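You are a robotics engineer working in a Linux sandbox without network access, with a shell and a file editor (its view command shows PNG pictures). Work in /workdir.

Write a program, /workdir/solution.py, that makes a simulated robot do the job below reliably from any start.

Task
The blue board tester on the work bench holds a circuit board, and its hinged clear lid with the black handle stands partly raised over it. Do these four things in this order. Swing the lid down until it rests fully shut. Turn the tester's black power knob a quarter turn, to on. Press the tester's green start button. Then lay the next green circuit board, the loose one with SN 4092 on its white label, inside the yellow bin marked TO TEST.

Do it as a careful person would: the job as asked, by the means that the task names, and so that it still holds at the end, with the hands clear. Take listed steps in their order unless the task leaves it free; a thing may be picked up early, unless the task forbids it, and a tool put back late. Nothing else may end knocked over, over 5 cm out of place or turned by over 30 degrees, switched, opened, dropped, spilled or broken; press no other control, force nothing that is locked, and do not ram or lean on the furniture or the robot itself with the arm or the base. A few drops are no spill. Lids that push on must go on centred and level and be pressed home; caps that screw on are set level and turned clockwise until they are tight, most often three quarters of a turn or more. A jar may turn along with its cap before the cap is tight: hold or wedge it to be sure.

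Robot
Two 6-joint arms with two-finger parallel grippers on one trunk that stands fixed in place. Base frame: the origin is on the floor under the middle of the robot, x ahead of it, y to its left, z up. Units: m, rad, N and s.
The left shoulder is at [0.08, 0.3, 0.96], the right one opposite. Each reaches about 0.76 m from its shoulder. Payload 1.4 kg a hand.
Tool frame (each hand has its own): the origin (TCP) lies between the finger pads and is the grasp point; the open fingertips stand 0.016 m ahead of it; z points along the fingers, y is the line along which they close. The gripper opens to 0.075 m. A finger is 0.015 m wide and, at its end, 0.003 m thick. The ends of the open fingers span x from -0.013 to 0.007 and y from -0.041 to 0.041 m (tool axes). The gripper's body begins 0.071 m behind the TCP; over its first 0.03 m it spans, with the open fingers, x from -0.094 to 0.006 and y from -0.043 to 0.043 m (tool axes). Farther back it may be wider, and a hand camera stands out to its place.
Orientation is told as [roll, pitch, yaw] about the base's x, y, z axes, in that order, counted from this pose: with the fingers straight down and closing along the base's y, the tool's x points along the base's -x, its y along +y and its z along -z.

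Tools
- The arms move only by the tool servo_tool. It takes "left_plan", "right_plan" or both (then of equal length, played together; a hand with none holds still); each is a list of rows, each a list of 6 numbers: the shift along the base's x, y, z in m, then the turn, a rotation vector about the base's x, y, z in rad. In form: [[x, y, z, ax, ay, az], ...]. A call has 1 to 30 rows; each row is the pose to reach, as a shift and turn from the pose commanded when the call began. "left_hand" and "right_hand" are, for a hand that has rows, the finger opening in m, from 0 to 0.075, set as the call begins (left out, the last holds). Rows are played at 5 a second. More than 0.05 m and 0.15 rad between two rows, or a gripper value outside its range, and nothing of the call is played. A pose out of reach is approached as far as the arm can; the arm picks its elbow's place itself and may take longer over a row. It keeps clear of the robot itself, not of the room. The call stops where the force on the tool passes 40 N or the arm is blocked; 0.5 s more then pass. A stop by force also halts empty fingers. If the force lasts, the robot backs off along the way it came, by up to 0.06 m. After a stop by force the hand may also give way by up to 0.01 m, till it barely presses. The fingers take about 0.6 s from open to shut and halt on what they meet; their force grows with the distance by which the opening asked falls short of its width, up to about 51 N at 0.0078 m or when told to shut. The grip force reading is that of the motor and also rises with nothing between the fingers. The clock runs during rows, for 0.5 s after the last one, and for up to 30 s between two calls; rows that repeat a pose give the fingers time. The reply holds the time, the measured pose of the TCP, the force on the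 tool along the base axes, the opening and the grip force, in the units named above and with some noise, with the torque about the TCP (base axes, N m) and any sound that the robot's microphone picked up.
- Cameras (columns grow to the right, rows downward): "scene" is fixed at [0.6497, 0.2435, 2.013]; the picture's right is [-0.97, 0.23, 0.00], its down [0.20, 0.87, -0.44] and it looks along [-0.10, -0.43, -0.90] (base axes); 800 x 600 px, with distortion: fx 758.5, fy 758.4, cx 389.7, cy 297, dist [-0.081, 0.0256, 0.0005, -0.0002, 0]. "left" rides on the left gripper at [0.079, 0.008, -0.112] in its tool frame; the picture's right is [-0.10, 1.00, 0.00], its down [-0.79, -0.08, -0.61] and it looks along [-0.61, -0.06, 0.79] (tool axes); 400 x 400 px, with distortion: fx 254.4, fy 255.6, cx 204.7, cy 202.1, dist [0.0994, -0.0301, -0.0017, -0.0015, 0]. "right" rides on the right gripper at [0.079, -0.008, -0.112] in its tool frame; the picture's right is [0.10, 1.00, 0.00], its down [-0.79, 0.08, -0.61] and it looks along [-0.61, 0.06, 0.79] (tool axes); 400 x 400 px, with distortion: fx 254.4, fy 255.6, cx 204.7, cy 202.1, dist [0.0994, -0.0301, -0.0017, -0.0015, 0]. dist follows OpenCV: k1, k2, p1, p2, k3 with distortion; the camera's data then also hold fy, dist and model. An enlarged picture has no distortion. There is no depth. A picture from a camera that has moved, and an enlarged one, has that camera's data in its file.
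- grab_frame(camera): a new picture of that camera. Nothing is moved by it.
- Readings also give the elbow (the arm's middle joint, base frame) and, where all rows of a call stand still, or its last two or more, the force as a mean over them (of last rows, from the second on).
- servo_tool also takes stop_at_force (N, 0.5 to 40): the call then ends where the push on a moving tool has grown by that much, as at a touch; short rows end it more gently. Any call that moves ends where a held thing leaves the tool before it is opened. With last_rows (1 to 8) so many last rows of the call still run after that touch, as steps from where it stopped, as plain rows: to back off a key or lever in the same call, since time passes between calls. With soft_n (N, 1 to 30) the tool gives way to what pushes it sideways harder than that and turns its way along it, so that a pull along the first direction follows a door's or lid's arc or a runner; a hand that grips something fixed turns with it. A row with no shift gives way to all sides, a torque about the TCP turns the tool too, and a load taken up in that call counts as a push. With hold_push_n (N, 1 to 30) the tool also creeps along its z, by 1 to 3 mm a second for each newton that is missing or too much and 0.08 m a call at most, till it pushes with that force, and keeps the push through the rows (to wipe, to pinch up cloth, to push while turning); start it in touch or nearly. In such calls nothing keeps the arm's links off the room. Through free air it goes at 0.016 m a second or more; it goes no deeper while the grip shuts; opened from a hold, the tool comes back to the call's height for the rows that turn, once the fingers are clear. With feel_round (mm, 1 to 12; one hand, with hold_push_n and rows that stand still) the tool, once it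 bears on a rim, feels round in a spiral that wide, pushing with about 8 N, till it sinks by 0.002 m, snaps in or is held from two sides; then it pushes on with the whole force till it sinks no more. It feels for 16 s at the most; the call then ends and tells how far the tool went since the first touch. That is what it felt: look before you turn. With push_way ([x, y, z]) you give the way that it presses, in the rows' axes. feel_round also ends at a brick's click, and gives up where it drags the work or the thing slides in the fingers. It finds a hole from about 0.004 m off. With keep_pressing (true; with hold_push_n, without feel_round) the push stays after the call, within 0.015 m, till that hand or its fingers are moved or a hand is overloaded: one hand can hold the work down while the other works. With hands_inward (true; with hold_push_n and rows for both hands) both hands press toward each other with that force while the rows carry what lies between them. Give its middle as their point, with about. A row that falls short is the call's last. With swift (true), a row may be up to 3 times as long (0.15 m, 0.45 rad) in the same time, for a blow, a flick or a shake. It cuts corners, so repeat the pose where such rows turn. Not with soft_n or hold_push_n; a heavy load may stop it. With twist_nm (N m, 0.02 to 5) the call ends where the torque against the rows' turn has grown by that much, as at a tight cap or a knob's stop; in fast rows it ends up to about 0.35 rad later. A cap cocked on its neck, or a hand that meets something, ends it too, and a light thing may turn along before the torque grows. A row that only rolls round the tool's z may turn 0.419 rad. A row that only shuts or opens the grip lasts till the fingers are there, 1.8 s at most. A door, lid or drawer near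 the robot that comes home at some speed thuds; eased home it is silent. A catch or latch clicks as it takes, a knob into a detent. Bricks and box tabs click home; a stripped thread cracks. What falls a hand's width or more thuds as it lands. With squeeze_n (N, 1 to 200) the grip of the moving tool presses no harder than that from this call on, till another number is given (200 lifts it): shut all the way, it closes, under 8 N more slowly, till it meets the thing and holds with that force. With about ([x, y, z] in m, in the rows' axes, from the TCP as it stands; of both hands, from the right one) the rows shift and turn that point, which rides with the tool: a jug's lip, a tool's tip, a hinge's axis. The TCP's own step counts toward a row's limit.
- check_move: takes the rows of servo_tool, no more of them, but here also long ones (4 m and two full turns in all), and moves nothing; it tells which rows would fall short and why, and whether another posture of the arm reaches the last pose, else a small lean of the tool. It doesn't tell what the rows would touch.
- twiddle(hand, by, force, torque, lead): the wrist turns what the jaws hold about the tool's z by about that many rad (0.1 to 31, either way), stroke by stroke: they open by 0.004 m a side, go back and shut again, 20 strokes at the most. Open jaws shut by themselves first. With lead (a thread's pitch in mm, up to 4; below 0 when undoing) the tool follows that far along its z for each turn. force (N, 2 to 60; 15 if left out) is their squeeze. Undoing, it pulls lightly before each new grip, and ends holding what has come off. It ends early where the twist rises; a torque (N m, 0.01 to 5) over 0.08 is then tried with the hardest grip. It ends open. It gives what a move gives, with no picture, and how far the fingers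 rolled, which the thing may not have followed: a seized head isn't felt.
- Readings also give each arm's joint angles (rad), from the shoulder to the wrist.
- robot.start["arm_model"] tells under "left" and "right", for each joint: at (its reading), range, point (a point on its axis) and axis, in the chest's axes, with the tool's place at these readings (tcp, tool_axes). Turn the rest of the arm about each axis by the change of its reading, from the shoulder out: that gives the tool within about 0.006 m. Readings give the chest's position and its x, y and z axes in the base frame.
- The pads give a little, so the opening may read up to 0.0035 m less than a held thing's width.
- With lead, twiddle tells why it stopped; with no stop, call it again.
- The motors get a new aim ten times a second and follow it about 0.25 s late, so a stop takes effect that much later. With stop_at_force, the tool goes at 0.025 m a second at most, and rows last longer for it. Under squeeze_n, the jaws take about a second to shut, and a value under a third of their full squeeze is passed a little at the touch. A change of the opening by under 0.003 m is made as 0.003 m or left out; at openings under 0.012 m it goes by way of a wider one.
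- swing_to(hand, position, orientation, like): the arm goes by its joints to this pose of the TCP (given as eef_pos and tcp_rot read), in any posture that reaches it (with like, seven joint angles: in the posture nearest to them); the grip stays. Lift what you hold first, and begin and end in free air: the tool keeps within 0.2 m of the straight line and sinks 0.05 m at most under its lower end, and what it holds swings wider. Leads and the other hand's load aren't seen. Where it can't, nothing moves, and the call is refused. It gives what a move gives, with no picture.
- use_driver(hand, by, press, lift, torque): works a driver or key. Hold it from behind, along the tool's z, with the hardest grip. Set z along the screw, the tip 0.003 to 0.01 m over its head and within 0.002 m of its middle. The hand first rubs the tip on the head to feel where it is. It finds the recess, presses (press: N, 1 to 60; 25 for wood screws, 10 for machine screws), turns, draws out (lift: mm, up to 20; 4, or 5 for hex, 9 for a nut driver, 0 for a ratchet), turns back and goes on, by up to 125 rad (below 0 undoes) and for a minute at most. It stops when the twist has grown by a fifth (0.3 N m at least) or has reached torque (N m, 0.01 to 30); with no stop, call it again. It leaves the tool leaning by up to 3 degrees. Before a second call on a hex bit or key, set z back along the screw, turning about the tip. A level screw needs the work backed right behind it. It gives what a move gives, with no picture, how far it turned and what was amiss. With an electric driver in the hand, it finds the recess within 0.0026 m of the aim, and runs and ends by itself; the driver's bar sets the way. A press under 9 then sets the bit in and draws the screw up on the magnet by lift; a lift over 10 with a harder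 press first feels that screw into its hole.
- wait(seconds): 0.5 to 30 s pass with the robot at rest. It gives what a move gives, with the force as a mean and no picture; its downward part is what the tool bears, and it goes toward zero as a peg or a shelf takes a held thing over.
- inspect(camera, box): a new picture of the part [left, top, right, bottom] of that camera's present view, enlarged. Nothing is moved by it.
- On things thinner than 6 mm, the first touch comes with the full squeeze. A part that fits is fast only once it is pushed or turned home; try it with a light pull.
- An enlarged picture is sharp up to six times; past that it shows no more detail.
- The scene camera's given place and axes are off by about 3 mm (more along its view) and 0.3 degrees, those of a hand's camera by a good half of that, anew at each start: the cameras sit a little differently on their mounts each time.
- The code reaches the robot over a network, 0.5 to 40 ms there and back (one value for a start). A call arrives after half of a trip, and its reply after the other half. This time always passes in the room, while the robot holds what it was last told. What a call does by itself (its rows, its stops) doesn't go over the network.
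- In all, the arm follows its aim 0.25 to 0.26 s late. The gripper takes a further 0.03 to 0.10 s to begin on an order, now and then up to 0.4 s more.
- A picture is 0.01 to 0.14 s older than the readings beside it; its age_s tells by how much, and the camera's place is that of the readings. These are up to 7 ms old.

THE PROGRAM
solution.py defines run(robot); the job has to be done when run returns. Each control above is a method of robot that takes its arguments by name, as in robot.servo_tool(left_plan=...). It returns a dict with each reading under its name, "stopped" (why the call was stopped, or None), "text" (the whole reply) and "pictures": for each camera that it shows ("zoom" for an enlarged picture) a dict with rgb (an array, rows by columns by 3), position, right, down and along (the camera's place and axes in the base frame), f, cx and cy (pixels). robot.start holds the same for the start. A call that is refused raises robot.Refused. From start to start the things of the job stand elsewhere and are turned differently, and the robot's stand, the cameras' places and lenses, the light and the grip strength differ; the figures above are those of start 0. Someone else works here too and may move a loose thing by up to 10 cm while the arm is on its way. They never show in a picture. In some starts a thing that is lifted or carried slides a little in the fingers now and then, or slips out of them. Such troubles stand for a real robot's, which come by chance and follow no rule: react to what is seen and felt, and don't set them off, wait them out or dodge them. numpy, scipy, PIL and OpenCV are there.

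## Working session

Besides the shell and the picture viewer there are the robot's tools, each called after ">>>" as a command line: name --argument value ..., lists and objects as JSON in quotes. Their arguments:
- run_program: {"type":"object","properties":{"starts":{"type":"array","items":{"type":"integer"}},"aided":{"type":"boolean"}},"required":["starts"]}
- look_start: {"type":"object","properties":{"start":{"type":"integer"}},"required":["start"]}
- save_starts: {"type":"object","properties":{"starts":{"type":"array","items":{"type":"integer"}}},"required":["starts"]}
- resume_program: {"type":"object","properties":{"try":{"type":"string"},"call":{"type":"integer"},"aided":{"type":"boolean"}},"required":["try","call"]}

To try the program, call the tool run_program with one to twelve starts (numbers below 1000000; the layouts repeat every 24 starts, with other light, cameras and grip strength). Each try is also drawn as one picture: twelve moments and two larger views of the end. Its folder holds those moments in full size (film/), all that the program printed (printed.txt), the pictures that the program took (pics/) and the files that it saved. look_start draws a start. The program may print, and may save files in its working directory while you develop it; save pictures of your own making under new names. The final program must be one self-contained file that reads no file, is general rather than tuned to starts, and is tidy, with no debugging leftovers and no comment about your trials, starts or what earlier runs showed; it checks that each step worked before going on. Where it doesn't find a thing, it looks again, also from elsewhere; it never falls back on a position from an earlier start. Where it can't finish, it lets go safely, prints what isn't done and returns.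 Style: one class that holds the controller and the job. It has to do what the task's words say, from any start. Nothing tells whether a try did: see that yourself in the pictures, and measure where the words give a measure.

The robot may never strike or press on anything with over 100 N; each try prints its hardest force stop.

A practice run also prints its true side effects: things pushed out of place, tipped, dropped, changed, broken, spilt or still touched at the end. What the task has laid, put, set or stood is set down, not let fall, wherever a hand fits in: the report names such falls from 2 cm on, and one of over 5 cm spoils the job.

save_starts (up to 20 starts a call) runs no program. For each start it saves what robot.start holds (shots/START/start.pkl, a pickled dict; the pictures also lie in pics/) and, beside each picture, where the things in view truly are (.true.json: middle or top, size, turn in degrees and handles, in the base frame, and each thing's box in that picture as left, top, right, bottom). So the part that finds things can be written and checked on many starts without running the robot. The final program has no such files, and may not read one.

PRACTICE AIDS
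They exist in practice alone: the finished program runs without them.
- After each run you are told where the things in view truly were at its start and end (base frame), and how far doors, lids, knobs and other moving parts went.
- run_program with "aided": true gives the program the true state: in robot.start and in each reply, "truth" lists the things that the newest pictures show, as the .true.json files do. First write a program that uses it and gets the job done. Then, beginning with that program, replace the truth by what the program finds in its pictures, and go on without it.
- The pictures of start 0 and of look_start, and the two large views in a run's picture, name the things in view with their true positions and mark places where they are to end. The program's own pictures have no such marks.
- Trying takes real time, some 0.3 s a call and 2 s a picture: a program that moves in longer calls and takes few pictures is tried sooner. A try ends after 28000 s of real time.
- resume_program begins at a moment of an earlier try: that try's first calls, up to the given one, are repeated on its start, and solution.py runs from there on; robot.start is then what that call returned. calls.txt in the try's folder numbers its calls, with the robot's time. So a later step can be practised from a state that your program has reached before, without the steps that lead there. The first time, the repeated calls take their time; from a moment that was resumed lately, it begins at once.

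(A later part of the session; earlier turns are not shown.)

```bash
cd /workdir; sed -n 1,420p dev/main.py
```

```text
"""Shut the tester's lid, switch it on, start it, and lay the loose board in the yellow bin.

Things are found by fitting edge models to the pictures: first in the scene camera, then in the
camera of the working hand, which also tells how far that hand truly lies from its readings.
Poses are 4 x 4 matrices. Lengths are in m, and angles in degrees except for the joints.
"""
from itertools import product

import cv2
import numpy as np
from scipy.ndimage import map_coordinates, maximum_filter
from scipy.optimize import least_squares
from scipy.spatial.transform import Rotation

HANDS = ("left", "right")
JOINTS = [0, 1, 3, 4, 5, 6]                       # the entries of the readings that are real joints
FRICTION_LAG = np.array([5, 13, 14, 10, 10, 7]) * 1e-3    # how far each joint trails its command
FINGERS_DOWN = np.diag([-1.0, 1.0, -1.0])
TIP_CORNERS = np.array([[0.007, 0, 0.016], [-0.005, 0, 0.016]])    # tool frame
BENCH_GUESS = 0.88                                # where the search begins; the height is measured

# The tester, from the middle of its top plate, with x toward the hinge.
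TESTER_HEIGHT = 0.075
HINGE = np.array([0.135, 0, 0.041])
HANDLE = np.array([-0.179, 0, 0.039])             # middle of the bar, from the hinge
HANDLE_RADIUS = 0.0065
KNOB = np.array([-0.113, -0.09, 0])
KNOB_TOP = 0.022
BUTTON = np.array([-0.115, 0.09, 0.011])

# The board and the bin, from the middle of their undersides.
BOARD_OUTLINE = np.array([[-29, -46], [29, -46], [29, 14], [10, 14], [10, 46], [-29, 46]]) * 1e-3
CONNECTOR = np.array([-0.0095, 0.035, 0])
CONNECTOR_SIZE = np.array([0.035, 0.018, 0.0132])
BIN_SIZE = np.array([0.16, 0.115, 0.06])
BIN_WALL = 0.003
BIN_FLOOR = 0.004
OPENING = 0.022                                   # how much wider than the connector the hand opens
CARRY_HEIGHT = 0.08

PALE, BRIGHT, GREEN, YELLOW = range(4)            # the channels that a picture is split into
UNFIT = 10.0                                      # the cost from which a pose is not used


class TesterJob:
    """The controller of both arms, and the job."""

    def __init__(self, robot):
        self.robot = robot
        self.now = robot.start
        self.scene = robot.start["pictures"]["scene"]
        self.random = np.random.default_rng(0)
        self.chains = {hand: self.chain(robot.start["arm_model"][hand]) for hand in HANDS}
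        self.models = self.edge_models()
        self.command = {hand: self.reading(hand) for hand in HANDS}
        self.joints = {hand: self.measured_joints(hand) for hand in HANDS}
        self.lag = {hand: np.zeros(6) for hand in HANDS}
        self.sag = {hand: np.zeros(3) for hand in HANDS}
        self.error = {hand: np.eye(4) for hand in HANDS}
        self.load = dict.fromkeys(HANDS)
        self.width = 0.0
        self.parked = dict.fromkeys(HANDS)
        self.clicked = False
        self.bench = BENCH_GUESS
        self.things = {}
        self.lid_angle = self.knob_angle = 0.0
        self.display = None

    # ---------------------------------------------------------------- geometry

    @staticmethod
    def frame(position=(0, 0, 0), rotation=np.eye(3)):
        position, rotation = np.asarray(position, float), np.asarray(rotation, float)
        pose = np.zeros(np.broadcast_shapes(position.shape[:-1], rotation.shape[:-2]) + (4, 4))
        pose[..., :3, :3], pose[..., :3, 3], pose[..., 3, 3] = rotation, position, 1
        return pose

    @staticmethod
    def turn(axes, *angles):
        """Rotation matrices for turns about the named, moving axes; the angles broadcast."""
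        angles = np.stack(np.broadcast_arrays(*angles), -1)
        turns = Rotation.from_euler(axes, angles.reshape(-1, len(axes)), degrees=True)
        return turns.as_matrix().reshape(angles.shape[:-1] + (3, 3))

    @staticmethod
    def carry(poses, points):
        """Points given in the frames of the poses, told in the outer frame."""
        return points @ np.swapaxes(poses[..., :3, :3], -1, -2) + poses[..., None, :3, 3]

    @staticmethod
    def options(*values):
        """Every combination of the values, as one array for each of them."""
        return np.array(list(product(*values)), float).T

    @staticmethod
    def yaw(pose):
        return np.degrees(np.arctan2(pose[1, 0] - pose[0, 1], pose[0, 0] + pose[1, 1]))

    def raised(self, poses, height):
        return self.frame(np.multiply.outer(height, [0, 0, 1])) @ poses

    def tool_at(self, place, point, rotation):
        """The pose with this rotation that brings a point of the tool to a place."""
        return self.frame(place - rotation @ point, rotation)

    def pinch(self, place, rotation, width):
        """The pose that centres the pads over a place and has the lowest tip at its height."""
        pose = self.tool_at(place, [-0.001, 0, 0.01], rotation)
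        tips = self.carry(pose, TIP_CORNERS)[..., 2].min(-1) - width / 2 * abs(rotation[..., 2, 1])
        return self.raised(pose, place[2] - tips)

    def lid_pose(self, angle):
        return self.things["tester"] @ self.frame(HINGE, self.turn("Y", angle))

    # -------------------------------------------------------------- kinematics

    def chain(self, model):
        """An arm's joints as twists in the base frame, with its tool's pose and its limits."""
        chest = self.frame(self.now["chest position"], np.transpose(self.now["chest axes"]))
        points = self.carry(chest, np.array(model["point"])[JOINTS])
        axes = np.array(model["axis"])[JOINTS] @ chest[:3, :3].T
        axes /= np.linalg.norm(axes, axis=1, keepdims=True)
        twists = np.zeros((6, 4, 4))
        twists[:, :3, :3] = np.cross(np.eye(3), axes[:, None])
        twists[:, :3, 3] = np.cross(points, axes)
        tool = Rotation.from_matrix(np.transpose(model["tool_axes"])).as_matrix()
        low, high = np.array(model["range"])[JOINTS].T + [[0.05], [-0.05]]
        low[2] = 0.35                             # keeps the elbow short of straight
        return dict(points=points, axes=axes, twists=twists, low=low, high=high,
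                    tool=chest @ self.frame(model["tcp"], tool), at=np.array(model["at"])[JOINTS])

    def forward(self, hand, joints):
        """The tool's poses at rows of joint angles, and their Jacobians."""
        chain = self.chains[hand]
        poses, axes, points = np.tile(np.eye(4), (len(joints), 1, 1)), [], []
        for index, twist in enumerate(chain["twists"]):
            axes.append(poses[:, :3, :3] @ chain["axes"][index])
            points.append(poses[:, :3, :3] @ chain["points"][index] + poses[:, :3, 3])
            angle = (joints[:, index] - chain["at"][index])[:, None, None]
            poses = poses + poses @ (np.sin(angle) * twist + (1 - np.cos(angle)) * (twist @ twist))
        poses, axes, points = poses @ chain["tool"], np.stack(axes, 1), np.stack(points, 1)
        return poses, np.concatenate([np.cross(axes, poses[:, None, :3, 3] - points), axes], 2)

    def inverse(self, hand, poses):
        """Joint angles for true poses, and how far they miss. Position goes before rotation."""
        chain, error = self.chains[hand], self.error[hand]
        poses = np.reshape(poses, (-1, 4, 4))
        places = poses[:, :3, 3] - error[:3, 3] + self.sag[hand]
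        rotations = error[:3, :3].T @ poses[:, :3, :3]
        weights = np.repeat([1, 0.06], 3)
        joints = np.tile([0, 0.4, 1.4, 0.6, 1.57, 0], (len(poses), 1))
        miss, todo = np.zeros(len(poses)), np.arange(len(poses))
        for _ in range(30):
            reached, slopes = self.forward(hand, joints[todo])
            twist = Rotation.from_matrix(rotations[todo] @ np.swapaxes(reached[:, :3, :3], 1, 2))
            rest = np.c_[places[todo] - reached[:, :3, 3], twist.as_rotvec()] * weights
            miss[todo] = np.linalg.norm(rest, axis=1)
            slopes = slopes * weights
            pull = slopes @ rest[..., None]
            free = np.where(pull[..., 0] > 0, joints[todo] < chain["high"],
                            joints[todo] > chain["low"])[..., None]
            slopes = slopes * free
            step = np.linalg.solve(slopes @ np.swapaxes(slopes, 1, 2) + 1e-4 * np.eye(6),
                                   pull * free)[..., 0]
            size = abs(step).max(1)
            step /= np.maximum(1, size / 0.5)[:, None]
            joints[todo] = np.clip(joints[todo] + step, chain["low"], chain["high"])
            todo = todo[size > 3e-4]
            if not len(todo):
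                break
        return joints, miss

    def reading(self, hand):
        rotation = Rotation.from_euler("xyz", self.now[hand + "_tcp_rot"]).as_matrix()
        return self.frame(self.now[hand + "_eef_pos"], rotation @ FINGERS_DOWN)

    def measured_joints(self, hand):
        return np.array(self.now[hand + "_joint angles"])[JOINTS]

    def corrected(self, hand, poses):
        """Where the tool truly is when the motors read these poses."""
        error = self.error[hand]
        return self.frame(poses[..., :3, 3] + error[:3, 3], error[:3, :3] @ poses[..., :3, :3])

    def tool(self, hand):
        return self.corrected(hand, self.reading(hand))

    def goal(self, hand):
        """The true pose that the hand was last sent to."""
        pose = self.forward(hand, self.joints[hand][None])[0][0]
        return self.frame(-self.sag[hand]) @ self.corrected(hand, pose)

    def gap(self, hand):
        return self.now[hand + "_finger_gap"]

    def bearing(self, hand, place):
        way = place - self.chains[hand]["points"][0]
        return np.degrees(np.arctan2(way[1], way[0]))

    # ---------------------------------------------------------------- planning

    @staticmethod
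    def finger_points(gap):
        """Points on the edges of one finger."""
        z = np.linspace(-0.055, 0.016, 11)
        far = np.interp(z, [-0.05, -0.04, -0.02, 0, 0.016], [-0.095, -0.06, -0.038, -0.02, -0.005])
        thick = np.interp(z, [-0.055, -0.02, 0, 0.016], [0.031, 0.013, 0.007, 0.003])
        return np.vstack([np.c_[x, gap / 2 + y, z]
                          for x in (0 * z + 0.007, far) for y in (0 * z, thick)])

    def clearance(self, hand, poses, gap=None, load=None):
        """The room around the hand at each pose; with a gap or a load, around these too."""
        body = self.options([-0.094, -0.06, -0.03, 0.006], [-0.046, 0, 0.046], [-0.065, -0.09]).T
        camera = self.options([0.072, 0.102], [-0.025, 0.025], [-0.135, -0.105]).T
        points = np.vstack([body, camera, [[0.03, 0, -0.13], [0.05, 0, -0.125]]])
        room = self.carry(poses, points)[..., 2].min(-1) - self.bench
        if gap is not None:
            finger = self.finger_points(gap)
            points = np.vstack([points, finger, finger * [1, -1, 1]])
        points = self.carry(poses, points)
        if load is not None:
            rim = self.edges(BOARD_OUTLINE, 0, 0, 0, 0, 0.02)[:, :3]
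            rim = np.vstack([rim, np.c_[BOARD_OUTLINE, np.zeros(len(BOARD_OUTLINE))]])
            points = np.concatenate([points, self.carry(poses @ load, rim)], -2)
        for pose, half in self.obstacles():
            beyond = abs(self.carry(np.linalg.inv(pose), points)) - half
            outside = np.sqrt((np.maximum(beyond, 0) ** 2).sum(-1))
            room = np.minimum(room, (outside + np.minimum(beyond.max(-1), 0)).min(-1))
        return room

    def obstacles(self):
        """Boxes, as pose and half size: the tester's parts, the row it stands in, the bin's walls."""
        boxes = []
        if "tester" in self.things:
            tester = self.things["tester"]
            boxes += [(tester @ self.frame([0, 0, -0.05]), [0.16, 0.14, 0.05]),
                      (tester @ self.frame([0.1, 0, -0.05]), [0.24, 1.0, 0.045]),
                      (tester @ self.frame(KNOB), [0.018, 0.018, KNOB_TOP]),
                      (tester @ self.frame(BUTTON), [0.013, 0.013, 0.002]),
                      (self.lid_pose(self.lid_angle) @ self.frame([-0.095, 0, 0.015]),
                       [0.095, 0.105, 0.03])]
        if "bin" in self.things:
            for axis, side in product((0, 1), (-1, 1)):
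                middle, half = BIN_SIZE * [0, 0, 0.5], BIN_SIZE / 2
                middle[axis], half[axis] = side * (half[axis] - BIN_WALL / 2), BIN_WALL / 2
                boxes.append((self.things["bin"] @ self.frame(middle), half))
        return boxes

    def cost(self, hand, poses, gap=None, load=None):
        """How awkward each pose is: near the joints' limits, out of reach, or short of room."""
        chain, shape = self.chains[hand], poses.shape[:-2]
        joints, miss = self.inverse(hand, poses)
        margin = np.minimum(joints - chain["low"], chain["high"] - joints)
        cost = 2 * (np.maximum(0, 1 - margin / [0.3, 0.3, 0.6, 0.3, 0.3, 0.3]) ** 2).sum(1)
        cost = (cost + 1500 * miss).reshape(shape)
        near = cost < UNFIT
        if near.any():
            load = None if load is None else np.broadcast_to(load, poses.shape)[near]
            room = self.clearance(hand, poses[near], gap, load)
            cost[near] += 5 * np.maximum(0, 1 - room / 0.025) ** 2 + UNFIT * (room < 0.004)
        return cost

    def choose(self, paths_for, what, hands=HANDS):
        """The hand and the path that cost least; paths_for gives a hand's paths and penalties."""
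        offers = []
        for hand in hands:
            paths, penalty = paths_for(hand)
            cost = self.cost(hand, paths).max(1) + penalty
            offers.append((cost.min(), hand, paths[cost.argmin()]))
        cost, hand, path = min(offers, key=lambda offer: offer[0])
        if cost > 2 * UNFIT:
            raise RuntimeError(f"the {what} is out of reach")
        return hand, path

    # ------------------------------------------------------------------ motion

    def play(self, hand, commands, **settings):
        """Send motor poses to the servo. False if the arm was stopped on the way."""
        for first in range(0, len(commands), 30):
            part, origin = commands[first:first + 30], self.command[hand]
            turns = Rotation.from_matrix(part[:, :3, :3] @ origin[:3, :3].T).as_rotvec()
            rows = np.c_[part[:, :3, 3] - origin[:3, 3], turns]
            self.now = self.robot.servo_tool(**{hand + "_plan": rows.tolist()}, **settings)
            self.clicked |= "click" in str(self.now.get("heard"))
            self.command[hand] = part[-1]
            if self.now["stopped"]:
                self.command[hand] = self.reading(hand)
                self.joints[hand], self.lag[hand] = self.measured_joints(hand), np.zeros(6)
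                return False
        return True

    def follow(self, hand, path, pace=1.0, lead=6.0):
        """Play a path of joint angles, leading each joint by what its friction holds back."""
        self.parked[hand] = None
        path = np.vstack([self.joints[hand], path])
        knots = [self.joints[hand] + self.lag[hand]]
        for before, after in zip(path, path[1:]):
            lag = self.lag[hand] + lead * (after - before)
            self.lag[hand] = np.clip(lag, -FRICTION_LAG, FRICTION_LAG)
            knots.append(after + self.lag[hand])
        knots = np.array(knots)
        motion = (np.diff(knots, axis=0)[:, None] @ self.forward(hand, knots[1:])[1])[:, 0]
        rows = np.maximum(np.linalg.norm(motion[:, :3], axis=1) / 0.035,
                          np.linalg.norm(motion[:, 3:], axis=1) / 0.11)
        rows = np.r_[0, np.cumsum(rows / pace + 1e-6)]
        times = np.linspace(0, rows[-1], int(rows[-1]) + 2)[1:]
        times = np.r_[times, times[-1]]
        knots = np.stack([np.interp(times, rows, joint) for joint in knots.T], 1)
        self.joints[hand] = path[-1]
        return self.play(hand, self.forward(hand, knots)[0])

    def line(self, hand, pose, pace=1.0, lead=6.0):
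        """Move the tool straight to a pose."""
        start, share = self.goal(hand), np.linspace(0, 1, 9)[1:, None]
        twist = Rotation.from_matrix(pose[:3, :3] @ start[:3, :3].T).as_rotvec()
        poses = self.frame(start[:3, 3] + share * (pose - start)[:3, 3],
                           Rotation.from_rotvec(share * twist).as_matrix() @ start[:3, :3])
        return self.follow(hand, self.inverse(hand, poses)[0], pace, lead)

    def transit(self, hand, pose):
        """Go to a pose by the joints, in as high an arch as the things on the way need."""
        share = np.linspace(0, 1, 40)[:, None]
        straight = self.joints[hand] + share * (self.inverse(hand, pose)[0] - self.joints[hand])
        arch = np.sqrt(share * (1 - share)) * [0, -2, 0, 0, 0, 0]
        paths = [straight + height * arch for height in (0, 0.1, 0.2, 0.35, 0.5)]
        rooms = []
        for path in paths:
            poses = self.corrected(hand, self.forward(hand, path)[0])
            room = self.clearance(hand, poses, self.gap(hand), self.load[hand])
            rooms.append(min(room.min(), 0.04, min(room[0], room[-1]) - 0.005))
        if not self.follow(hand, paths[np.argmax(rooms)]):
            raise RuntimeError("the arm was blocked on its way")

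    def settle(self, hand, pose, tolerance=0.002):
        """Shift the command until the soft arm has truly come to the pose. Only in free air."""
        for _ in range(4):
            miss = (pose - self.tool(hand))[:3, 3]
            if np.linalg.norm(miss) < tolerance:
                break
            self.sag[hand] = np.clip(self.sag[hand] + 0.8 * miss, -0.02, 0.02)
            self.line(hand, pose, lead=0)

    def grip(self, hand, gap, squeeze=200):
        self.play(hand, np.array([self.command[hand]] * 6),
                  **{hand + "_hand": gap, "squeeze_n": squeeze})

    def lift(self, hand, height):
        self.line(hand, self.raised(self.goal(hand), height))

    def park(self, hand, outward=50):
        """Draw a hand back beside its shoulder, out of the scene camera's way."""
        if self.parked[hand] == outward:
            return
        shoulder = self.chains[hand]["points"][0]
        heading = self.turn("Z", outward * np.sign(shoulder[1]))
        pose = self.frame(shoulder + heading @ [0.24, 0, 0.1], heading @ self.turn("Y", -15)
                          @ FINGERS_DOWN)
        self.sag[hand] = np.zeros(3)
        self.transit(hand, pose)
        aim = self.command[hand]
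        self.now = self.robot.swing_to(
            hand=hand, position=aim[:3, 3].tolist(), like=np.insert(self.joints[hand], 2, 0).tolist(),
            orientation=Rotation.from_matrix(aim[:3, :3] @ FINGERS_DOWN).as_euler("xyz").tolist())
        self.parked[hand] = outward

    def make_way(self, hand):
        self.park(HANDS[1 - HANDS.index(hand)])

    # ------------------------------------------------------------------ vision

    @staticmethod
    def edges(corners, top, low, channel, polarity, step, closed=True):
        """Samples along the outline of a prism whose corners run counter-clockwise.

        A row holds x, y, the heights at which the outline is seen on the far and on the near
        side (nan: hidden there), its direction, the channel, and the sign of the inside in it.
        """
        corners, rows = np.array(corners, float), []
        for start, end in zip(corners, np.roll(corners, -1, 0) if closed else corners[1:]):
            length = np.linalg.norm(end - start)
            count = max(1, round(length / step))
            rows += [[*(start + (index + 0.5) / count * (end - start)), top, low,
                      *((end - start) / length), channel, polarity] for index in range(count)]
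        return np.array(rows)

    def edge_models(self):
        def box(x0, x1, y0, y1):
            return [(x1, y1), (x0, y1), (x0, y0), (x1, y0)]

        edges, hidden = self.edges, np.nan
        around = np.linspace(0, 2 * np.pi, 16, endpoint=False)
        button = BUTTON[:2] + 0.011 * np.c_[np.cos(around), np.sin(around)]
        neck = [(0.01, 0.024), (0.01, 0.046), (-0.029, 0.046), (-0.029, 0.024)]
        half_x, half_y, height = BIN_SIZE * [0.5, 0.5, 1] - [0.0005, 0.0005, 0.001]
        return dict(
            tester=np.vstack([
                edges(box(-0.135, -0.105, -0.0425, 0.0425), 0.0003, 0.0003, PALE, 1, 0.006),
                edges(box(-0.154, 0.1, -0.134, 0.134), -0.001, -0.0035, PALE, -1, 0.012, False),
                edges(box(-0.02, 0.07, -0.07, 0.07), 0.0047, 0.0037, PALE, 1, 0.012, False),
                edges(button, BUTTON[2], 0.006, GREEN, 1, 0.005)]),
            lid=np.vstack([
                edges(box(-0.19, -0.02, 0.095, 0.105), 0.005, -0.005, BRIGHT, 1, 0.01),
                edges(box(-0.19, -0.02, -0.105, -0.095), 0.005, -0.005, BRIGHT, 1, 0.01),
                edges(box(-0.183, -0.175, -0.055, 0.055), 0.0445, 0.0335, BRIGHT, -1, 0.005)]),
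            pointer=edges(box(0.007, 0.0175, -0.0011, 0.0011), KNOB_TOP, KNOB_TOP, BRIGHT, 1, 0.0005),
            board=np.vstack([
                edges([neck[3], *BOARD_OUTLINE[:4], neck[0]], 0.0016, 0.0008, GREEN, 1, 0.005, False),
                edges(neck, hidden, 0.0008, BRIGHT, -1, 0.005, False),
                edges(box(-0.027, 0.008, 0.026, 0.044), 0.0132, hidden, BRIGHT, -1, 0.005),
                edges(box(-0.0052, 0.0206, -0.0403, -0.0315), 0.0017, 0.0017, PALE, 1, 0.005),
                edges(box(-0.0025, 0.0079, -0.017, -0.0065), 0.0035, 0.003, BRIGHT, -1, 0.005)]),
            bin=edges(box(-half_x, half_x, -half_y, half_y), height, 0.004, YELLOW, 1, 0.01))

    def view(self, picture, hand=None):
        """A picture's camera, its colour-balanced channels and the mask of what the hand hides."""
        rgb = cv2.GaussianBlur(picture["rgb"].astype(np.float32), (0, 0), 0.6) + 12
        shares = (rgb / rgb.mean(2, keepdims=True))[::4, ::4].reshape(-1, 3)
        greyness = np.ptp(shares, axis=1)
        rgb /= np.median(shares[greyness <= max(0.25, greyness.min())], axis=0)
        (red, green, blue), total = np.moveaxis(rgb, 2, 0), rgb.sum(2)
```

```bash
cd /workdir; sed -n 420,968p dev/main.py
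```

```text
        (red, green, blue), total = np.moveaxis(rgb, 2, 0), rgb.sum(2)
        channels = np.stack([blue / np.median(total) / 0.11, green / np.median(total) / 0.11,
                             (green - np.maximum(red, blue)) / total / 0.04,
                             (np.minimum(red, green) - blue) / total / 0.12])
        axes = np.transpose([picture["right"], picture["down"], picture["along"]])
        view = dict(camera=self.frame(picture["position"], axes), channels=channels, hand=hand,
                    focal=np.array([picture["f"], picture.get("fy", picture["f"])]),
                    centre=np.array([picture["cx"], picture["cy"]]),
                    lens=picture.get("dist", np.zeros(5)), mask=np.zeros(total.shape, np.uint8))
        if hand:
            tool = self.tool(hand)
            view["camera"] = tool @ np.linalg.inv(self.reading(hand)) @ view["camera"]
            finger = self.finger_points(self.gap(hand))
            parts = [finger, finger * [1, -1, 1],
                     self.options([-0.095, 0.008], [-0.055, 0.055], [-0.06, -0.09]).T]
            for part in parts:
                pixels = self.project(view, self.carry(tool, part)).astype(np.int32)
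                cv2.fillConvexPoly(view["mask"], cv2.convexHull(pixels), 1)
            view["mask"] = cv2.dilate(view["mask"], np.ones((13, 13), np.uint8))
        view["mask"][:3] = view["mask"][-3:] = view["mask"][:, :3] = view["mask"][:, -3:] = 1
        return view

    def snap(self, camera):
        picture = self.robot.grab_frame(camera=camera)["pictures"][camera]
        return self.view(picture, camera if camera in HANDS else None)

    def zoom(self, place, radius):
        """The scene camera's view of the surroundings of a place, enlarged."""
        whole = self.view(self.scene)
        middle = self.project(whole, place)
        half = radius * whole["focal"] / np.linalg.norm(place - whole["camera"][:3, 3])
        size = np.array(whole["mask"].shape[::-1])
        middle = np.clip(middle, half, size - half)
        box = np.r_[middle - half, middle + half].round().astype(int).tolist()
        return self.view(self.robot.inspect(camera="scene", box=box)["pictures"]["zoom"])

    @staticmethod
    def project(view, points):
        local = (points - view["camera"][:3, 3]) @ view["camera"][:3, :3]
        x, y = np.moveaxis(local[..., :2] / np.maximum(local[..., 2:], 1e-3), -1, 0)
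        k1, k2, p1, p2, _ = view["lens"]
        square = np.minimum(x * x + y * y, 1.6)
        gain = 1 + square * (k1 + k2 * square)
        bent = np.stack([x * (gain + 2 * p1 * y + 2 * p2 * x) + p2 * square,
                         y * (gain + 2 * p2 * x + 2 * p1 * y) + p1 * square], -1)
        return np.clip(view["centre"] + view["focal"] * bent, -5000, 5000)

    @staticmethod
    def sample(view, channel, pixels):
        """A channel's values at pixels; nan where the picture doesn't show the room."""
        height, width = view["mask"].shape
        column = np.clip(np.nan_to_num(pixels[..., 0]) + 0.5, 0, width - 1).astype(int)
        row = np.clip(np.nan_to_num(pixels[..., 1]) + 0.5, 0, height - 1).astype(int)
        return np.where(view["mask"][row, column], np.nan, view["channels"][channel, row, column])

    def outline(self, view, model, poses):
        """A model's visible points, their pixels, and the step in pixels of 1 m to their inside."""
        camera = self.carry(np.linalg.inv(poses), view["camera"][None, :3, 3])
        sight = camera[..., :2] - model[:, :2]
        near = sight[..., 0] * model[:, 5] > sight[..., 1] * model[:, 4]
        points = np.stack(np.broadcast_arrays(
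            model[:, 0], model[:, 1], np.where(near, model[:, 3], model[:, 2])), -1)
        pixels = self.project(view, self.carry(poses, points))
        ahead = points + 1e-4 * np.c_[model[:, 4:6], np.zeros(len(model))]
        along = self.project(view, self.carry(poses, ahead)) - pixels
        scale = view["focal"][0] / np.linalg.norm(camera - points, axis=-1)
        scale /= np.linalg.norm(along, axis=-1) + 1e-12
        return points, pixels, along[..., ::-1] * [1, -1] * scale[..., None]

    def contrast(self, view, model, poses, span):
        """How well the picture shows a model's edges at each pose, from -1 to 1."""
        _, pixels, inward = self.outline(view, model, poses)
        inner, outer = (self.sample(view, model[:, 6].astype(int), pixels + side * span * inward)
                        for side in (1, -1))
        return np.nan_to_num(np.clip((inner - outer) * model[:, 7], -1, 1)).mean(-1)

    def nudge(self, poses, changes, pivot):
        """Poses turned about a pivot and shifted; a change is a rotation vector and a shift."""
        turns = Rotation.from_rotvec(changes[..., :3]).as_matrix()
        return self.frame(pivot + changes[..., 3:], turns) @ self.frame(-pivot) @ poses

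    def search(self, view, name):
        """The upright pose on the bench that suits a picture best, starting from colour spots."""
        channel, anchor, size = dict(tester=(GREEN, BUTTON, 0.007),
                                     board=(GREEN, np.array([0, -0.012, 0]), 0.016),
                                     bin=(YELLOW, BIN_SIZE * [0, 0, 0.5], 0.035))[name]
        cell = 0.004
        grid = np.stack(np.meshgrid(np.arange(0.25, 1.0, cell), np.arange(-0.9, 0.9, cell),
                                    self.floor(name) + anchor[2], indexing="ij"), -1)[:, :, 0]
        colour = np.nan_to_num(self.sample(view, channel, self.project(view, grid)))
        if name == "board":
            deep = cv2.dilate((cv2.blur(colour, (3, 3)) > 2.5).astype(np.uint8), np.ones((5, 5)))
            colour *= self.on_open_bench(grid) & (deep == 0)
        colour = np.clip(colour, 0, 2)
        spots = (cv2.GaussianBlur(colour, (0, 0), size / cell)
                 - cv2.GaussianBlur(colour, (0, 0), 2.5 * size / cell))
        spots *= spots == maximum_filter(spots, 7)
        order = np.argsort(-spots, axis=None)[:16 if name == "tester" else 4]
        seeds = np.repeat(grid.reshape(-1, 3)[order], 6000 // len(order), 0)
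        poses = self.tool_at(seeds, anchor, self.turn("Z", self.random.uniform(0, 360, len(seeds))))
        spread = np.array([0, 0, 0.1, size / 2, size / 2, 0])
        for span, scale in ((0.008, 1), (0.006, 0.8), (0.004, 0.4), (0.003, 0.2)):
            poses = np.resize(poses, (max(len(poses), 1000), 4, 4))
            changes = self.random.normal(size=(len(poses), 6)) * spread * scale
            poses = self.nudge(poses, changes, self.carry(poses, anchor[None])[:, 0])
            poses = poses[np.argsort(-self.contrast(view, self.models[name], poses, span))[:20]]
        return poses[0]

    def on_open_bench(self, points):
        """Whether points lie in front of the row of the tester and the tray of other boards."""
        x, y, _ = np.moveaxis(self.carry(np.linalg.inv(self.things["tester"]), points), -1, 0)
        return x < np.where(abs(y) < 0.14, -0.16, -0.125)

    def refine(self, view, model, guess, pivot, doubt):
        """Fit a model near a guess. Gives the pose and the shares of its edges seen and matched."""
        changes = np.zeros((1, 6))
        for span, scale in ((0.006, 1), (0.005, 0.5), (0.004, 0.3), (0.003, 0.2), (0.002, 0.1)):
            changes = np.resize(changes, (800, 6))
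            changes[12:] += self.random.normal(size=(788, 6)) * doubt * scale
            score = self.contrast(view, model, self.nudge(guess, changes, pivot), span)
            changes = changes[np.argsort(0.004 * ((changes / doubt) ** 2).sum(1) - score)[:12]]
        change = changes[0]
        for reach in (6, 4, 3, 2):
            points, pixels, inward = self.outline(view, model, self.nudge(guess, change, pivot))
            seen = np.isfinite(self.sample(view, 0, pixels))
            normals = inward[seen] / (np.linalg.norm(inward[seen], axis=1, keepdims=True) + 1e-9)
            found, strong = self.nearest_edges(view, model[seen], pixels[seen], normals, reach)

            def misfit(change):
                places = self.carry(self.nudge(guess, change, pivot), points[seen][strong])
                off = ((self.project(view, places) - found[strong]) * normals[strong]).sum(1)
                return np.r_[np.arctan(off / (reach / 2)) * reach / 2, change / doubt]

            fit = least_squares(misfit, change, x_scale=doubt)
            change = fit.x
        tolerance = max(0.8, 0.0006 * np.median(np.linalg.norm(inward[seen], axis=1)))
        matched = (abs(fit.fun[:-6]) < np.arctan(tolerance)).sum() if seen.any() else 0
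        return self.nudge(guess, change, pivot), seen.mean(), matched / max(seen.sum(), 1)

    @staticmethod
    def nearest_edges(view, model, pixels, normals, reach):
        """The best edge within reach along each normal, and whether it is a clear one."""
        steps = np.arange(-reach - 1.5, reach + 1.6, 0.5)
        strips = (pixels[:, None, None] + steps[:, None, None] * normals[:, None, None]
                  + np.array([[-1], [0], [1]]) * (normals[:, ::-1] * [1, -1])[:, None, None])
        channel = np.broadcast_to(model[:, 6, None, None], strips.shape[:3])
        values = map_coordinates(view["channels"], [channel, strips[..., 1], strips[..., 0]],
                                 order=1, mode="nearest").mean(2)
        slopes, steps = (values[:, 4:] - values[:, :-4]) * model[:, 7:], steps[2:-2]
        best = np.clip((slopes * np.exp(-0.5 * (steps / reach) ** 2)).argmax(1), 1, len(steps) - 2)
        before, peak, after = (slopes[np.arange(len(best)), best + side] for side in (-1, 0, 1))
        between = np.clip(0.5 * (before - after) / np.minimum(before - 2 * peak + after, -1e-6), -1, 1)
        return pixels + (steps[best] + 0.5 * between)[:, None] * normals, peak > 0.15

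    def floor(self, name):
        return self.bench + (TESTER_HEIGHT if name == "tester" else 0)

    def in_bin(self, points):
        """Which points lie over the floor of the bin."""
        local = self.carry(np.linalg.inv(self.things["bin"]), points)
        return (abs(local[..., :2]) < BIN_SIZE[:2] / 2).all(-1)

    def upright(self, name, pose):
        """The pose levelled and set on what carries the thing."""
        height = self.floor(name)
        if name == "board" and self.in_bin(pose[None, :3, 3])[0]:
            height += BIN_FLOOR
        return self.frame([*pose[:2, 3], height], self.turn("Z", self.yaw(pose)))

    def spot(self, name):
        """Look for a thing with the scene camera. True if it was found."""
        guess = self.upright(name, self.search(self.snap("scene"), name))
        view = self.zoom(guess[:3, 3], dict(tester=0.21, board=0.09, bin=0.15)[name])
        doubt = np.array([0.003, 0.003, 0.03, 0.004, 0.004, 0.01 if name == "tester" else 0.002])
        pose, seen, matched = self.refine(view, self.models[name], guess, guess[:3, 3], doubt)
        if seen < 0.5 or matched < 0.5:
            return False
        if name == "tester":
            self.bench = pose[2, 3] - TESTER_HEIGHT
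        self.things[name] = self.upright(name, pose)
        return True

    def sight(self, hand, name, anywhere=False):
        """Fit a thing in a hand's picture, and correct the hand's pose or the thing's by it."""
        view, tool, known = self.snap(hand), self.tool(hand), self.things.get(name)
        guess = self.upright(name, self.search(view, name)) if anywhere else known
        doubt = np.array([0.04, 0.04, 0.04, 0.007, 0.007, 0.006])
        pose, seen, matched = self.refine(view, self.models[name], guess, tool[:3, 3], doubt)
        if seen < 0.25 or matched < 0.6:
            return None if seen < 0.25 else False
        if anywhere:
            self.things[name] = self.upright(name, pose)
        tool, reading = self.things[name] @ np.linalg.inv(pose) @ tool, self.reading(hand)
        self.error[hand] = self.frame((tool - reading)[:3, 3], tool[:3, :3] @ reading[:3, :3].T)
        return True

    def find(self, name):
        """Find a thing with the arms out of the way; failing that, from the hands' cameras."""
        for outward in (50, 85):
            for hand in HANDS:
                self.park(hand, outward)
            if self.spot(name):
                return
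        for hand, heading in product(HANDS, (0, -40, -20, 25)):
            self.make_way(hand)
            shoulder = self.chains[hand]["points"][0]
            way = self.turn("Z", heading * np.sign(shoulder[1]))
            place = shoulder * [1, 1, 0] + way @ [0.46, 0, self.bench + 0.2]
            self.transit(hand, self.frame(place, way @ self.turn("Y", -25) @ FINGERS_DOWN))
            if self.sight(hand, name, anywhere=True):
                return
        raise RuntimeError(f"the {name} was not found")

    def best_angle(self, views, name, angles, poses, spans):
        score = sum(self.contrast(view, self.models[name], poses, span)
                    for view in views for span in spans)
        return angles[np.argmax(score)]

    def read_tester(self):
        """Measure the lid's and the knob's angles, and take down what the display shows."""
        tester = self.things["tester"]
        angles = np.arange(-2, 100, 0.5)
        self.lid_angle = self.best_angle([self.zoom(tester[:3, 3], 0.21)], "lid", angles,
                                         self.lid_pose(angles), (0.002, 0.004))
        view = self.zoom(self.carry(tester, KNOB[None] * [1, 0.3, 1])[0], 0.11)
        angles = np.arange(-10.0, 101)
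        poses = tester @ self.frame(KNOB, self.turn("Z", -angles))
        self.knob_angle = self.best_angle([view], "pointer", angles, poses, (0.0003, 0.0006, 0.001))
        screen = self.options(np.linspace(-0.131, -0.109, 20), np.linspace(-0.039, 0.039, 70), [0]).T
        light = self.sample(view, BRIGHT, self.project(view, self.carry(tester, screen)))
        self.display = light < 0.7 * np.nanpercentile(light, 80)

    # -------------------------------------------------------------- the tester

    def stand_by(self, hand):
        """Hold a hand in front of the tester, where both cameras see it, and take its bearings."""
        if self.parked[hand] == "tester":
            return
        self.make_way(hand)
        tester = self.things["tester"]
        heading = self.turn("Z", self.bearing(hand, tester[:3, 3]))
        for back, height, lean in ((0.27, 0.11, 60), (0.24, 0.15, 45), (0.31, 0.08, 65)):
            pose = self.frame(tester[:3, 3] + heading @ [-back, 0, height],
                              heading @ self.turn("Y", -lean) @ FINGERS_DOWN)
            self.transit(hand, pose)
            if self.sight(hand, "tester"):
                break
        self.parked[hand] = "tester"

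    def lid_paths(self, hand):
        """Arcs on which the straight edges of the shut fingers bear on the handle from above."""
        first, last, side, overlap = self.options((95, 100, 105, 110), (70, 80, 90),
                                                  (-0.035, 0, 0.035), (0.024, 0.018, 0.012))
        angles = np.r_[self.lid_angle, np.linspace(self.lid_angle, -5, 12)]
        share = np.clip(angles / max(self.lid_angle, 30), 0, 1)
        places = self.carry(self.lid_pose(angles), HANDLE + np.outer(side, [0, 1, 0]))
        rotations = self.turn("ZY", self.bearing(hand, places[0, 0]),
                              -last[:, None] - np.outer(first - last, share)) @ FINGERS_DOWN
        paths = self.tool_at(np.swapaxes(places, 0, 1), TIP_CORNERS[0], rotations)
        beyond = 0.024 + np.outer(overlap - 0.024, share)
        paths = paths @ self.frame(np.multiply.outer(beyond, [0, 0, 1]) - [HANDLE_RADIUS, 0, 0])
        paths[:, 0] = self.raised(paths[:, 0], 0.025)
        return paths, (first + last - 165) / 30 + 20 * abs(side) + 400 * (0.024 - overlap)

    def shut_lid(self):
        for attempt in range(4):
            hand, _ = self.choose(self.lid_paths, "lid")
            self.grip(hand, 0)
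            self.stand_by(hand)
            hand, path = self.choose(self.lid_paths, "lid", [hand])
            short = path[0] @ self.frame([-0.01, 0, -0.07])
            self.transit(hand, short)
            self.line(hand, path[0])
            self.follow(hand, self.inverse(hand, path)[0], pace=0.25)
            if attempt:
                self.line(hand, self.raised(path[-1], -0.012 * attempt), pace=0.25)
            self.line(hand, self.raised(path[-1], 0.05))
            self.line(hand, self.goal(hand) @ self.frame([0, 0, -0.08]))
            self.lid_angle = 0.0
            self.stand_by(hand)
            self.read_tester()
            if self.lid_angle < 2.5:
                return
        raise RuntimeError("the lid doesn't stay shut")

    def knob_paths(self, hand):
        """Paths that hold the knob's fin between the pads from where it stands to past its stop."""
        first, last, tilt = self.options((40, 47, 54), (-10, 5, 20, 35), (0, 10, 20, 27, 31, 35))
        angles = np.linspace(self.knob_angle, 104, 14)
        share = np.clip(angles / 90, 0, 1)
        rotations = self.turn("ZXY", -angles, np.outer(tilt, np.sin(share * np.pi / 2)),
                              -first[:, None] - np.outer(last - first, share))
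        paths = self.pinch(KNOB + [0, 0, 0.007], rotations @ FINGERS_DOWN, 0.011)
        return self.things["tester"] @ paths, (tilt / 20) ** 2 + abs(first - last) / 60

    def turn_knob(self):
        for attempt in range(4):
            hand, _ = self.choose(self.knob_paths, "knob")
            self.grip(hand, 0.03)
            self.stand_by(hand)
            hand, path = self.choose(self.knob_paths, "knob", [hand])
            self.come_down(hand, path[0], "tester", (0.05, 0.025))
            self.grip(hand, 0, squeeze=15 + 5 * attempt)
            if 0.004 < self.gap(hand) < 0.02:
                joints = self.inverse(hand, path)[0]
                self.follow(hand, joints[:9], pace=0.5)
                self.clicked = False
                for step in joints[9:]:
                    if not self.clicked:
                        self.follow(hand, step, pace=0.5)
            self.grip(hand, 0.028)
            self.lift(hand, 0.05)
            self.stand_by(hand)
            self.read_tester()
            if self.knob_angle > 82 and self.display.mean() > 0.03:
                return
        raise RuntimeError("the knob doesn't turn to on")

    def come_down(self, hand, pose, name, heights):
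        """Lower the hand on a pose, checking its aim on the thing at each of the heights."""
        self.transit(hand, self.raised(pose, heights[0] + 0.01))
        for height in heights:
            self.line(hand, self.raised(pose, height))
            self.sight(hand, name)
            self.line(hand, self.raised(pose, height - 0.004))
            self.settle(hand, self.raised(pose, height - 0.004))
        self.line(hand, pose, pace=0.4)

    def button_paths(self, hand):
        """Strokes of the shut fingertips, from above the button to below its travel."""
        lean, roll = self.options((25, 35, 45, 55, 62), (-90, 90))
        button = self.carry(self.things["tester"], BUTTON[None])[0]
        rotations = self.turn("ZYZ", self.bearing(hand, button), -lean, roll) @ FINGERS_DOWN
        touch = self.tool_at(button, TIP_CORNERS.mean(0), rotations)
        return self.raised(touch[:, None], np.array([0.006, 0.06, -0.02])), (lean / 40) ** 2

    def press_start(self):
        before = self.display
        for attempt in range(3):
            hand, _ = self.choose(self.button_paths, "button")
            self.grip(hand, 0)
            self.stand_by(hand)
            hand, path = self.choose(self.button_paths, "button", [hand])
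            self.come_down(hand, path[0], "tester", (0.045, 0.015))
            self.clicked = False
            for depth in (0.02, 0.03, 0.04):
                self.line(hand, self.raised(path[0], -depth), pace=0.4)
                if self.clicked:
                    break
            clicked = self.clicked
            self.line(hand, path[1])
            self.stand_by(hand)
            self.read_tester()
            if clicked or (self.display != before).mean() > 0.1:
                return
        raise RuntimeError("the start button doesn't answer")

    # --------------------------------------------------------------- the board

    def grasps(self):
        """Tool poses on the board's connector, with the widths they close on and their penalties."""
        heading, lean, tilt = self.options((0, 90, 180, 270), range(-15, 56, 10), (-1, 0, 1))
        width = np.where(heading % 180 == 0, CONNECTOR_SIZE[1], CONNECTOR_SIZE[0])
        rotations = self.turn("ZXY", heading, tilt * np.degrees(0.004 / width), -lean)
        poses = self.pinch(CONNECTOR + [0, 0, 0.0035], rotations @ FINGERS_DOWN, width)
        return poses, width, 1.5 * abs(tilt) + ((lean - 20) / 35) ** 2

    def berths(self):
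        """Poses of the board on the floor of the bin, and their penalties."""
        skew, half, x, y, pitch, roll = self.options(
            (-24, -12, 0, 12, 24, 90), (0, 180), (-0.016, 0, 0.016), (-0.012, 0, 0.012),
            (-10, 0, 10), (-14, 0, 14))
        poses = self.frame(np.c_[x, y, 0 * x], self.turn("ZXY", 90 + skew + half, pitch, roll))
        corners = self.carry(poses, np.c_[BOARD_OUTLINE, np.zeros(len(BOARD_OUTLINE))])
        room = (BIN_SIZE[:2] / 2 - BIN_WALL - abs(corners[..., :2])).min((1, 2))
        poses = self.raised(poses, BIN_FLOOR - corners[..., 2].min(1))
        penalty = 8 * np.maximum(0, 1 - room / 0.025) ** 2 + 2 * (pitch != 0) + 2 * (roll != 0)
        usable = (room > 0.008) & (pitch * roll == 0)
        return self.things["bin"] @ poses[usable], penalty[usable]

    def reach_cost(self, hand, boards, grasps, widths):
        """The cost of coming down on each of the board's poses with each of the grasps."""
        costs = np.zeros((len(boards), len(grasps)))
        for width in np.unique(widths):
            poses = boards[:, None] @ grasps[widths == width]
            cost = self.cost(hand, poses, width + OPENING)
            fit = cost < UNFIT
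            if fit.any():
                above = self.raised(poses[fit][:, None], np.array([0.035, CARRY_HEIGHT]))
                cost[fit] = np.maximum(cost[fit], self.cost(hand, above, width + OPENING).max(1))
            costs[:, widths == width] = cost
        return costs

    def route_costs(self, hand, boards):
        """The cost of taking the board from each pose with each grasp, and on into the bin."""
        grasps, widths, penalty = self.grasps()
        berths, berth_penalty = self.berths()
        costs = self.reach_cost(hand, boards, grasps, widths) + penalty
        fit = (costs < UNFIT).any(0)
        onward = self.reach_cost(hand, berths, grasps[fit], widths[fit]) + berth_penalty[:, None]
        costs[costs >= UNFIT] += 2 * UNFIT
        costs[:, fit] += np.minimum(onward.min(0), 1.5 * UNFIT)
        return costs

    def pick_up(self):
        """Take the board by its connector. Gives the hand that holds it, or None."""
        grasps, widths, _ = self.grasps()
        board = self.things["board"]
        costs = np.array([self.route_costs(hand, board[None])[0] for hand in HANDS])
        if costs.min() >= 3 * UNFIT:
            raise RuntimeError("the board can't be reached where it lies")
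        side, index = np.unravel_index(costs.argmin(), costs.shape)
        hand, pose, width = HANDS[side], board @ grasps[index], widths[index]
        self.make_way(hand)
        self.grip(hand, width + OPENING)
        self.transit(hand, self.raised(pose @ self.frame([0.01, 0, -0.06]), 0.065))
        error = self.error[hand]
        if not (self.sight(hand, "board") or self.sight(hand, "board", anywhere=True)):
            return None
        if abs(self.things["board"] @ grasps[index] - pose)[:3, 3].max() > 0.025:
            return None
        pose = self.things["board"] @ grasps[index]
        for height in (0.065, 0.03):
            self.line(hand, self.raised(pose, height))
        if self.sight(hand, "board") is False:
            self.error[hand] = error
            self.lift(hand, CARRY_HEIGHT)
            return None
        self.line(hand, self.raised(pose, 0.012), pace=0.4)
        self.settle(hand, self.raised(pose, 0.012))
        self.line(hand, pose, pace=0.4)
        self.grip(hand, 0, squeeze=25)
        if abs(self.gap(hand) - width) > 0.007:
            self.grip(hand, width + OPENING)
            self.lift(hand, CARRY_HEIGHT)
            return None
        self.load[hand], self.width = np.linalg.inv(grasps[index]), width
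        self.line(hand, self.raised(pose, CARRY_HEIGHT), pace=0.6)
        return hand

    def still_holds(self, hand):
        """Whether the board is still between the fingers; if so, see how it lies in them."""
        if self.gap(hand) < self.width / 2:
            self.load[hand] = None
            return False
        tool = self.tool(hand)
        doubt = np.array([0.08, 0.08, 0.08, 0.004, 0.004, 0.004])
        pose, seen, matched = self.refine(self.snap(hand), self.models["board"],
                                          tool @ self.load[hand], tool[:3, 3], doubt)
        if seen > 0.25 and matched > 0.6:
            self.load[hand] = np.linalg.inv(tool) @ pose
        return True

    def bin_has_moved(self, hand):
        """Whether a camera shows the bin clearly better somewhere else than where it was."""
        for view in (self.snap("scene"), self.snap(hand)):
            poses = np.array([self.things["bin"], self.search(view, "bin")])
            here, there = self.contrast(view, self.models["bin"], poses, 0.01)
            if here < 0.75 * there - 0.05:
                return True
        return False

    def rest_pose(self, hand):
        """The tool pose that lays the held board in the bin, or else where it can be taken anew.

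        Also gives whether that place is in the bin.
        """
        grasp, width = np.linalg.inv(self.load[hand])[None], np.array([self.width])
        berths, penalty = self.berths()
        costs = self.reach_cost(hand, berths, grasp, width)[:, 0] + penalty
        if costs.min() < 1.5 * UNFIT:
            return berths[costs.argmin()] @ grasp[0], True
        x, y, yaw = self.options((-0.34, -0.28), np.arange(-0.3, 0.31, 0.1), range(0, 360, 30))
        places = np.c_[x + self.things["tester"][0, 3], y, np.full(len(x), self.bench)]
        spots = self.frame(places, self.turn("Z", yaw))
        spots = spots[np.linalg.norm((places - self.things["bin"][:3, 3]), axis=1) > 0.18]
        costs = self.reach_cost(hand, spots, grasp, width)[:, 0]
        spots, costs = spots[np.argsort(costs)[:40]], np.sort(costs)[:40]
        costs += np.min([self.route_costs(other, spots).min(1) for other in HANDS], 0)
        return spots[costs.argmin()] @ grasp[0], False

    def put_down(self, hand):
        """Carry the board to its place and let go once it rests there, unless it slips first."""
        start = self.goal(hand)
        for _ in range(5):
            if not self.still_holds(hand):
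                return
            pose, _ = self.rest_pose(hand)
            self.transit(hand, self.raised(pose, CARRY_HEIGHT))
            if self.bin_has_moved(hand):
                self.transit(hand, start)
                if not self.spot("bin"):
                    self.sight(hand, "bin", anywhere=True)
                continue
            if not self.still_holds(hand):
                return
            pose, _ = self.rest_pose(hand)
            self.transit(hand, self.raised(pose, CARRY_HEIGHT - 0.005))
            self.settle(hand, self.raised(pose, CARRY_HEIGHT - 0.005), 0.004)
            self.line(hand, self.raised(pose, -0.01), pace=0.4)
            if (self.tool(hand) - pose)[2, 3] < 0.015:
                self.let_go(hand)
                return
            self.line(hand, self.raised(pose, CARRY_HEIGHT))
        raise RuntimeError("the board can't be set down in the bin")

    def let_go(self, hand):
        self.grip(hand, self.width + 0.014)
        self.load[hand] = None
        self.lift(hand, CARRY_HEIGHT + 0.015)

    def board_is_in_bin(self):
        corners = np.c_[BOARD_OUTLINE, np.zeros(len(BOARD_OUTLINE))]
        return self.in_bin(self.carry(self.things["board"], corners)).all()

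    def move_board(self):
        for _ in range(8):
            self.find("bin")
            self.find("board")
            if self.board_is_in_bin():
                return
            hand = self.pick_up()
            if hand:
                self.put_down(hand)
        raise RuntimeError("the board doesn't get into the bin")

    # ----------------------------------------------------------------- the job

    def look_around(self):
        for hand in HANDS:
            self.lift(hand, max(0.0, self.bench + 0.11 - self.goal(hand)[2, 3]))
        self.find("tester")
        self.find("bin")
        self.read_tester()

    def run(self):
        steps = {"shutting the lid": self.shut_lid, "turning the power knob": self.turn_knob,
                 "pressing start": self.press_start, "laying the board in the bin": self.move_board}
        try:
            self.look_around()
            for name, step in list(steps.items()):
                step()
                del steps[name]
        except (RuntimeError, self.robot.Refused) as trouble:
            print(f"Stopped: {trouble}. Not done: {', '.join(steps)}.")


def run(robot):
    TesterJob(robot).run()
```

```bash
cd /workdir; cat dev/summ.py dev/off.py dev/mont.py; ls runs/010_start1 runs/011_start17; nproc
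```

```text
import sys,re,glob
for d in sys.argv[1:]:
    L=open(d+'/log.txt').read().split('\n'); out=[]
    for l in L:
        l=re.sub(' +',' ',l).strip()
        m=re.match(r'(\S+) FIT (\d+) (\w+) (\w+) seen (\S+) m (\S+) d (\[.*?\])',l)
        if m:
            dd=max(abs(float(x)) for x in m[7].strip('[]').split())
            out.append(f"{m[3][:2]}{m[4][0].lower() if m[4]!='None' else ''}{m[2]}:{m[5][1:] if m[5][0]=='0' else ''}/{m[6][1:] if m[6][0]=='0' else 1}"+(f'({dd:.0f})' if dd>5 else '')); continue
        m=re.match(r'\S+ ANGLE \d+ (\w+) (\S+)',l)
        if m: out.append(f'{m[1][0].upper()}{m[2]}'); continue
        if 'BINMOVED True' in l: out.append('BINMOVED')
        m=re.match(r'(\S+) (\w) (\S+) n .* gap (\S+) (.*?) ?(\(.*)?$',l)
        if m:
            if m[5].strip(): out.append(f'<{m[2]} {m[3].split("/")[-1] if m[3].split("/")[-1]!="run" else m[3].split("/")[0]} {m[5].strip()}>')
            if m[3].startswith('grip/') and m[3][5:] in('pick_up','let_go','turn_knob'): out.append(f'[{m[2]} g{m[4]}]')
    print(d,' '.join(out))
import sys,pickle,time,numpy as np,cv2,importlib
sys.path.insert(0,'/workdir/dev')
from lib import load,truth
import main
from main import *
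np.set_printoptions(precision=1,suppress=True,linewidth=170,floatmode='fixed')
class Fake:
    Refused=Exception
    def __init__(s,n): s.start=pickle.load(open(f'/workdir/shots/{n%24}/start.pkl','rb'))
def true_things(J,s):
    T=truth(s); b=T['circuit board']; k=T['to test bin']
    return dict(tester=J.frame([.76,T['tester lid']['centre'][1],.955]),board=J.frame([*b['centre'][:2],.88],J.turn('Z',b['yaw'])),bin=J.frame([*k['centre'][:2],.88],J.turn('Z',k['yaw'])))
def draw(J,rgb,view,model,pose,k=2,im=None,col=(0,0,255)):
    if im is None:
        im=rgb[...,::-1].copy(); im[view['mask']>0,0]=120; im=cv2.resize(im,None,fx=k,fy=k,interpolation=cv2.INTER_CUBIC)
    for u in J.outline(view,model,pose)[1]:
        if np.isfinite(u).all(): cv2.circle(im,tuple((((u+.5)*k-.5)*16).astype(int).tolist()),20,col,-1,cv2.LINE_AA,4)
    return im
import sys,cv2,numpy as np,os
out=sys.argv[1]; cols=int(sys.argv[2]); h=int(sys.argv[3]); fs=sys.argv[4:]
ims=[]
for f in fs:
    im=cv2.imread(f); s=h/im.shape[0]
    im=cv2.resize(im,None,fx=s,fy=s,interpolation=cv2.INTER_AREA if s<1 else cv2.INTER_CUBIC)
    im=cv2.resize(im,(im.shape[1],h))
    cv2.putText(im,'/'.join([f.split('/')[1] if f.startswith('runs') else '',os.path.basename(f)[:-4]]),(4,14),0,.45,(0,0,255),1); ims.append(im)
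w=max(i.shape[1] for i in ims)
ims=[np.pad(i,((0,0),(0,w-i.shape[1]),(0,0))) for i in ims]
while len(ims)%cols: ims.append(np.zeros_like(ims[0]))
cv2.imwrite(out,np.vstack([np.hstack(ims[i:i+cols]) for i in range(0,len(ims),cols)]))
runs/010_start1:
calls.txt
film
film.png
fit_01.pkl
fit_01_tester.jpg
fit_02.pkl
fit_02_bin.jpg
fit_03_lid.jpg
fit_04_pointer.jpg
fit_05.pkl
fit_05_tester.jpg
fit_06.pkl
fit_06_tester.jpg
fit_07_lid.jpg
fit_08_pointer.jpg
fit_09.pkl
fit_09_tester.jpg
fit_10.pkl
fit_10_tester.jpg
fit_11.pkl
fit_11_tester.jpg
fit_12_lid.jpg
fit_13_pointer.jpg
fit_14.pkl
fit_14_tester.jpg
fit_15.pkl
fit_15_tester.jpg
fit_16.pkl
fit_16_tester.jpg
fit_17_lid.jpg
fit_18_pointer.jpg
fit_19.pkl
fit_19_bin.jpg
fit_20.pkl
fit_20_board.jpg
fit_21.pkl
fit_21_board.jpg
fit_22.pkl
fit_22_board.jpg
fit_23.pkl
fit_23_board.jpg
fit_24.pkl
fit_24_board.jpg
fit_25.pkl
fit_25_bin.jpg
fit_26.pkl
fit_26_board.jpg
log.txt
pics
printed.txt
solution.py

runs/011_start17:
calls.txt
film
film.png
pics
printed.txt
solution.py
2
```

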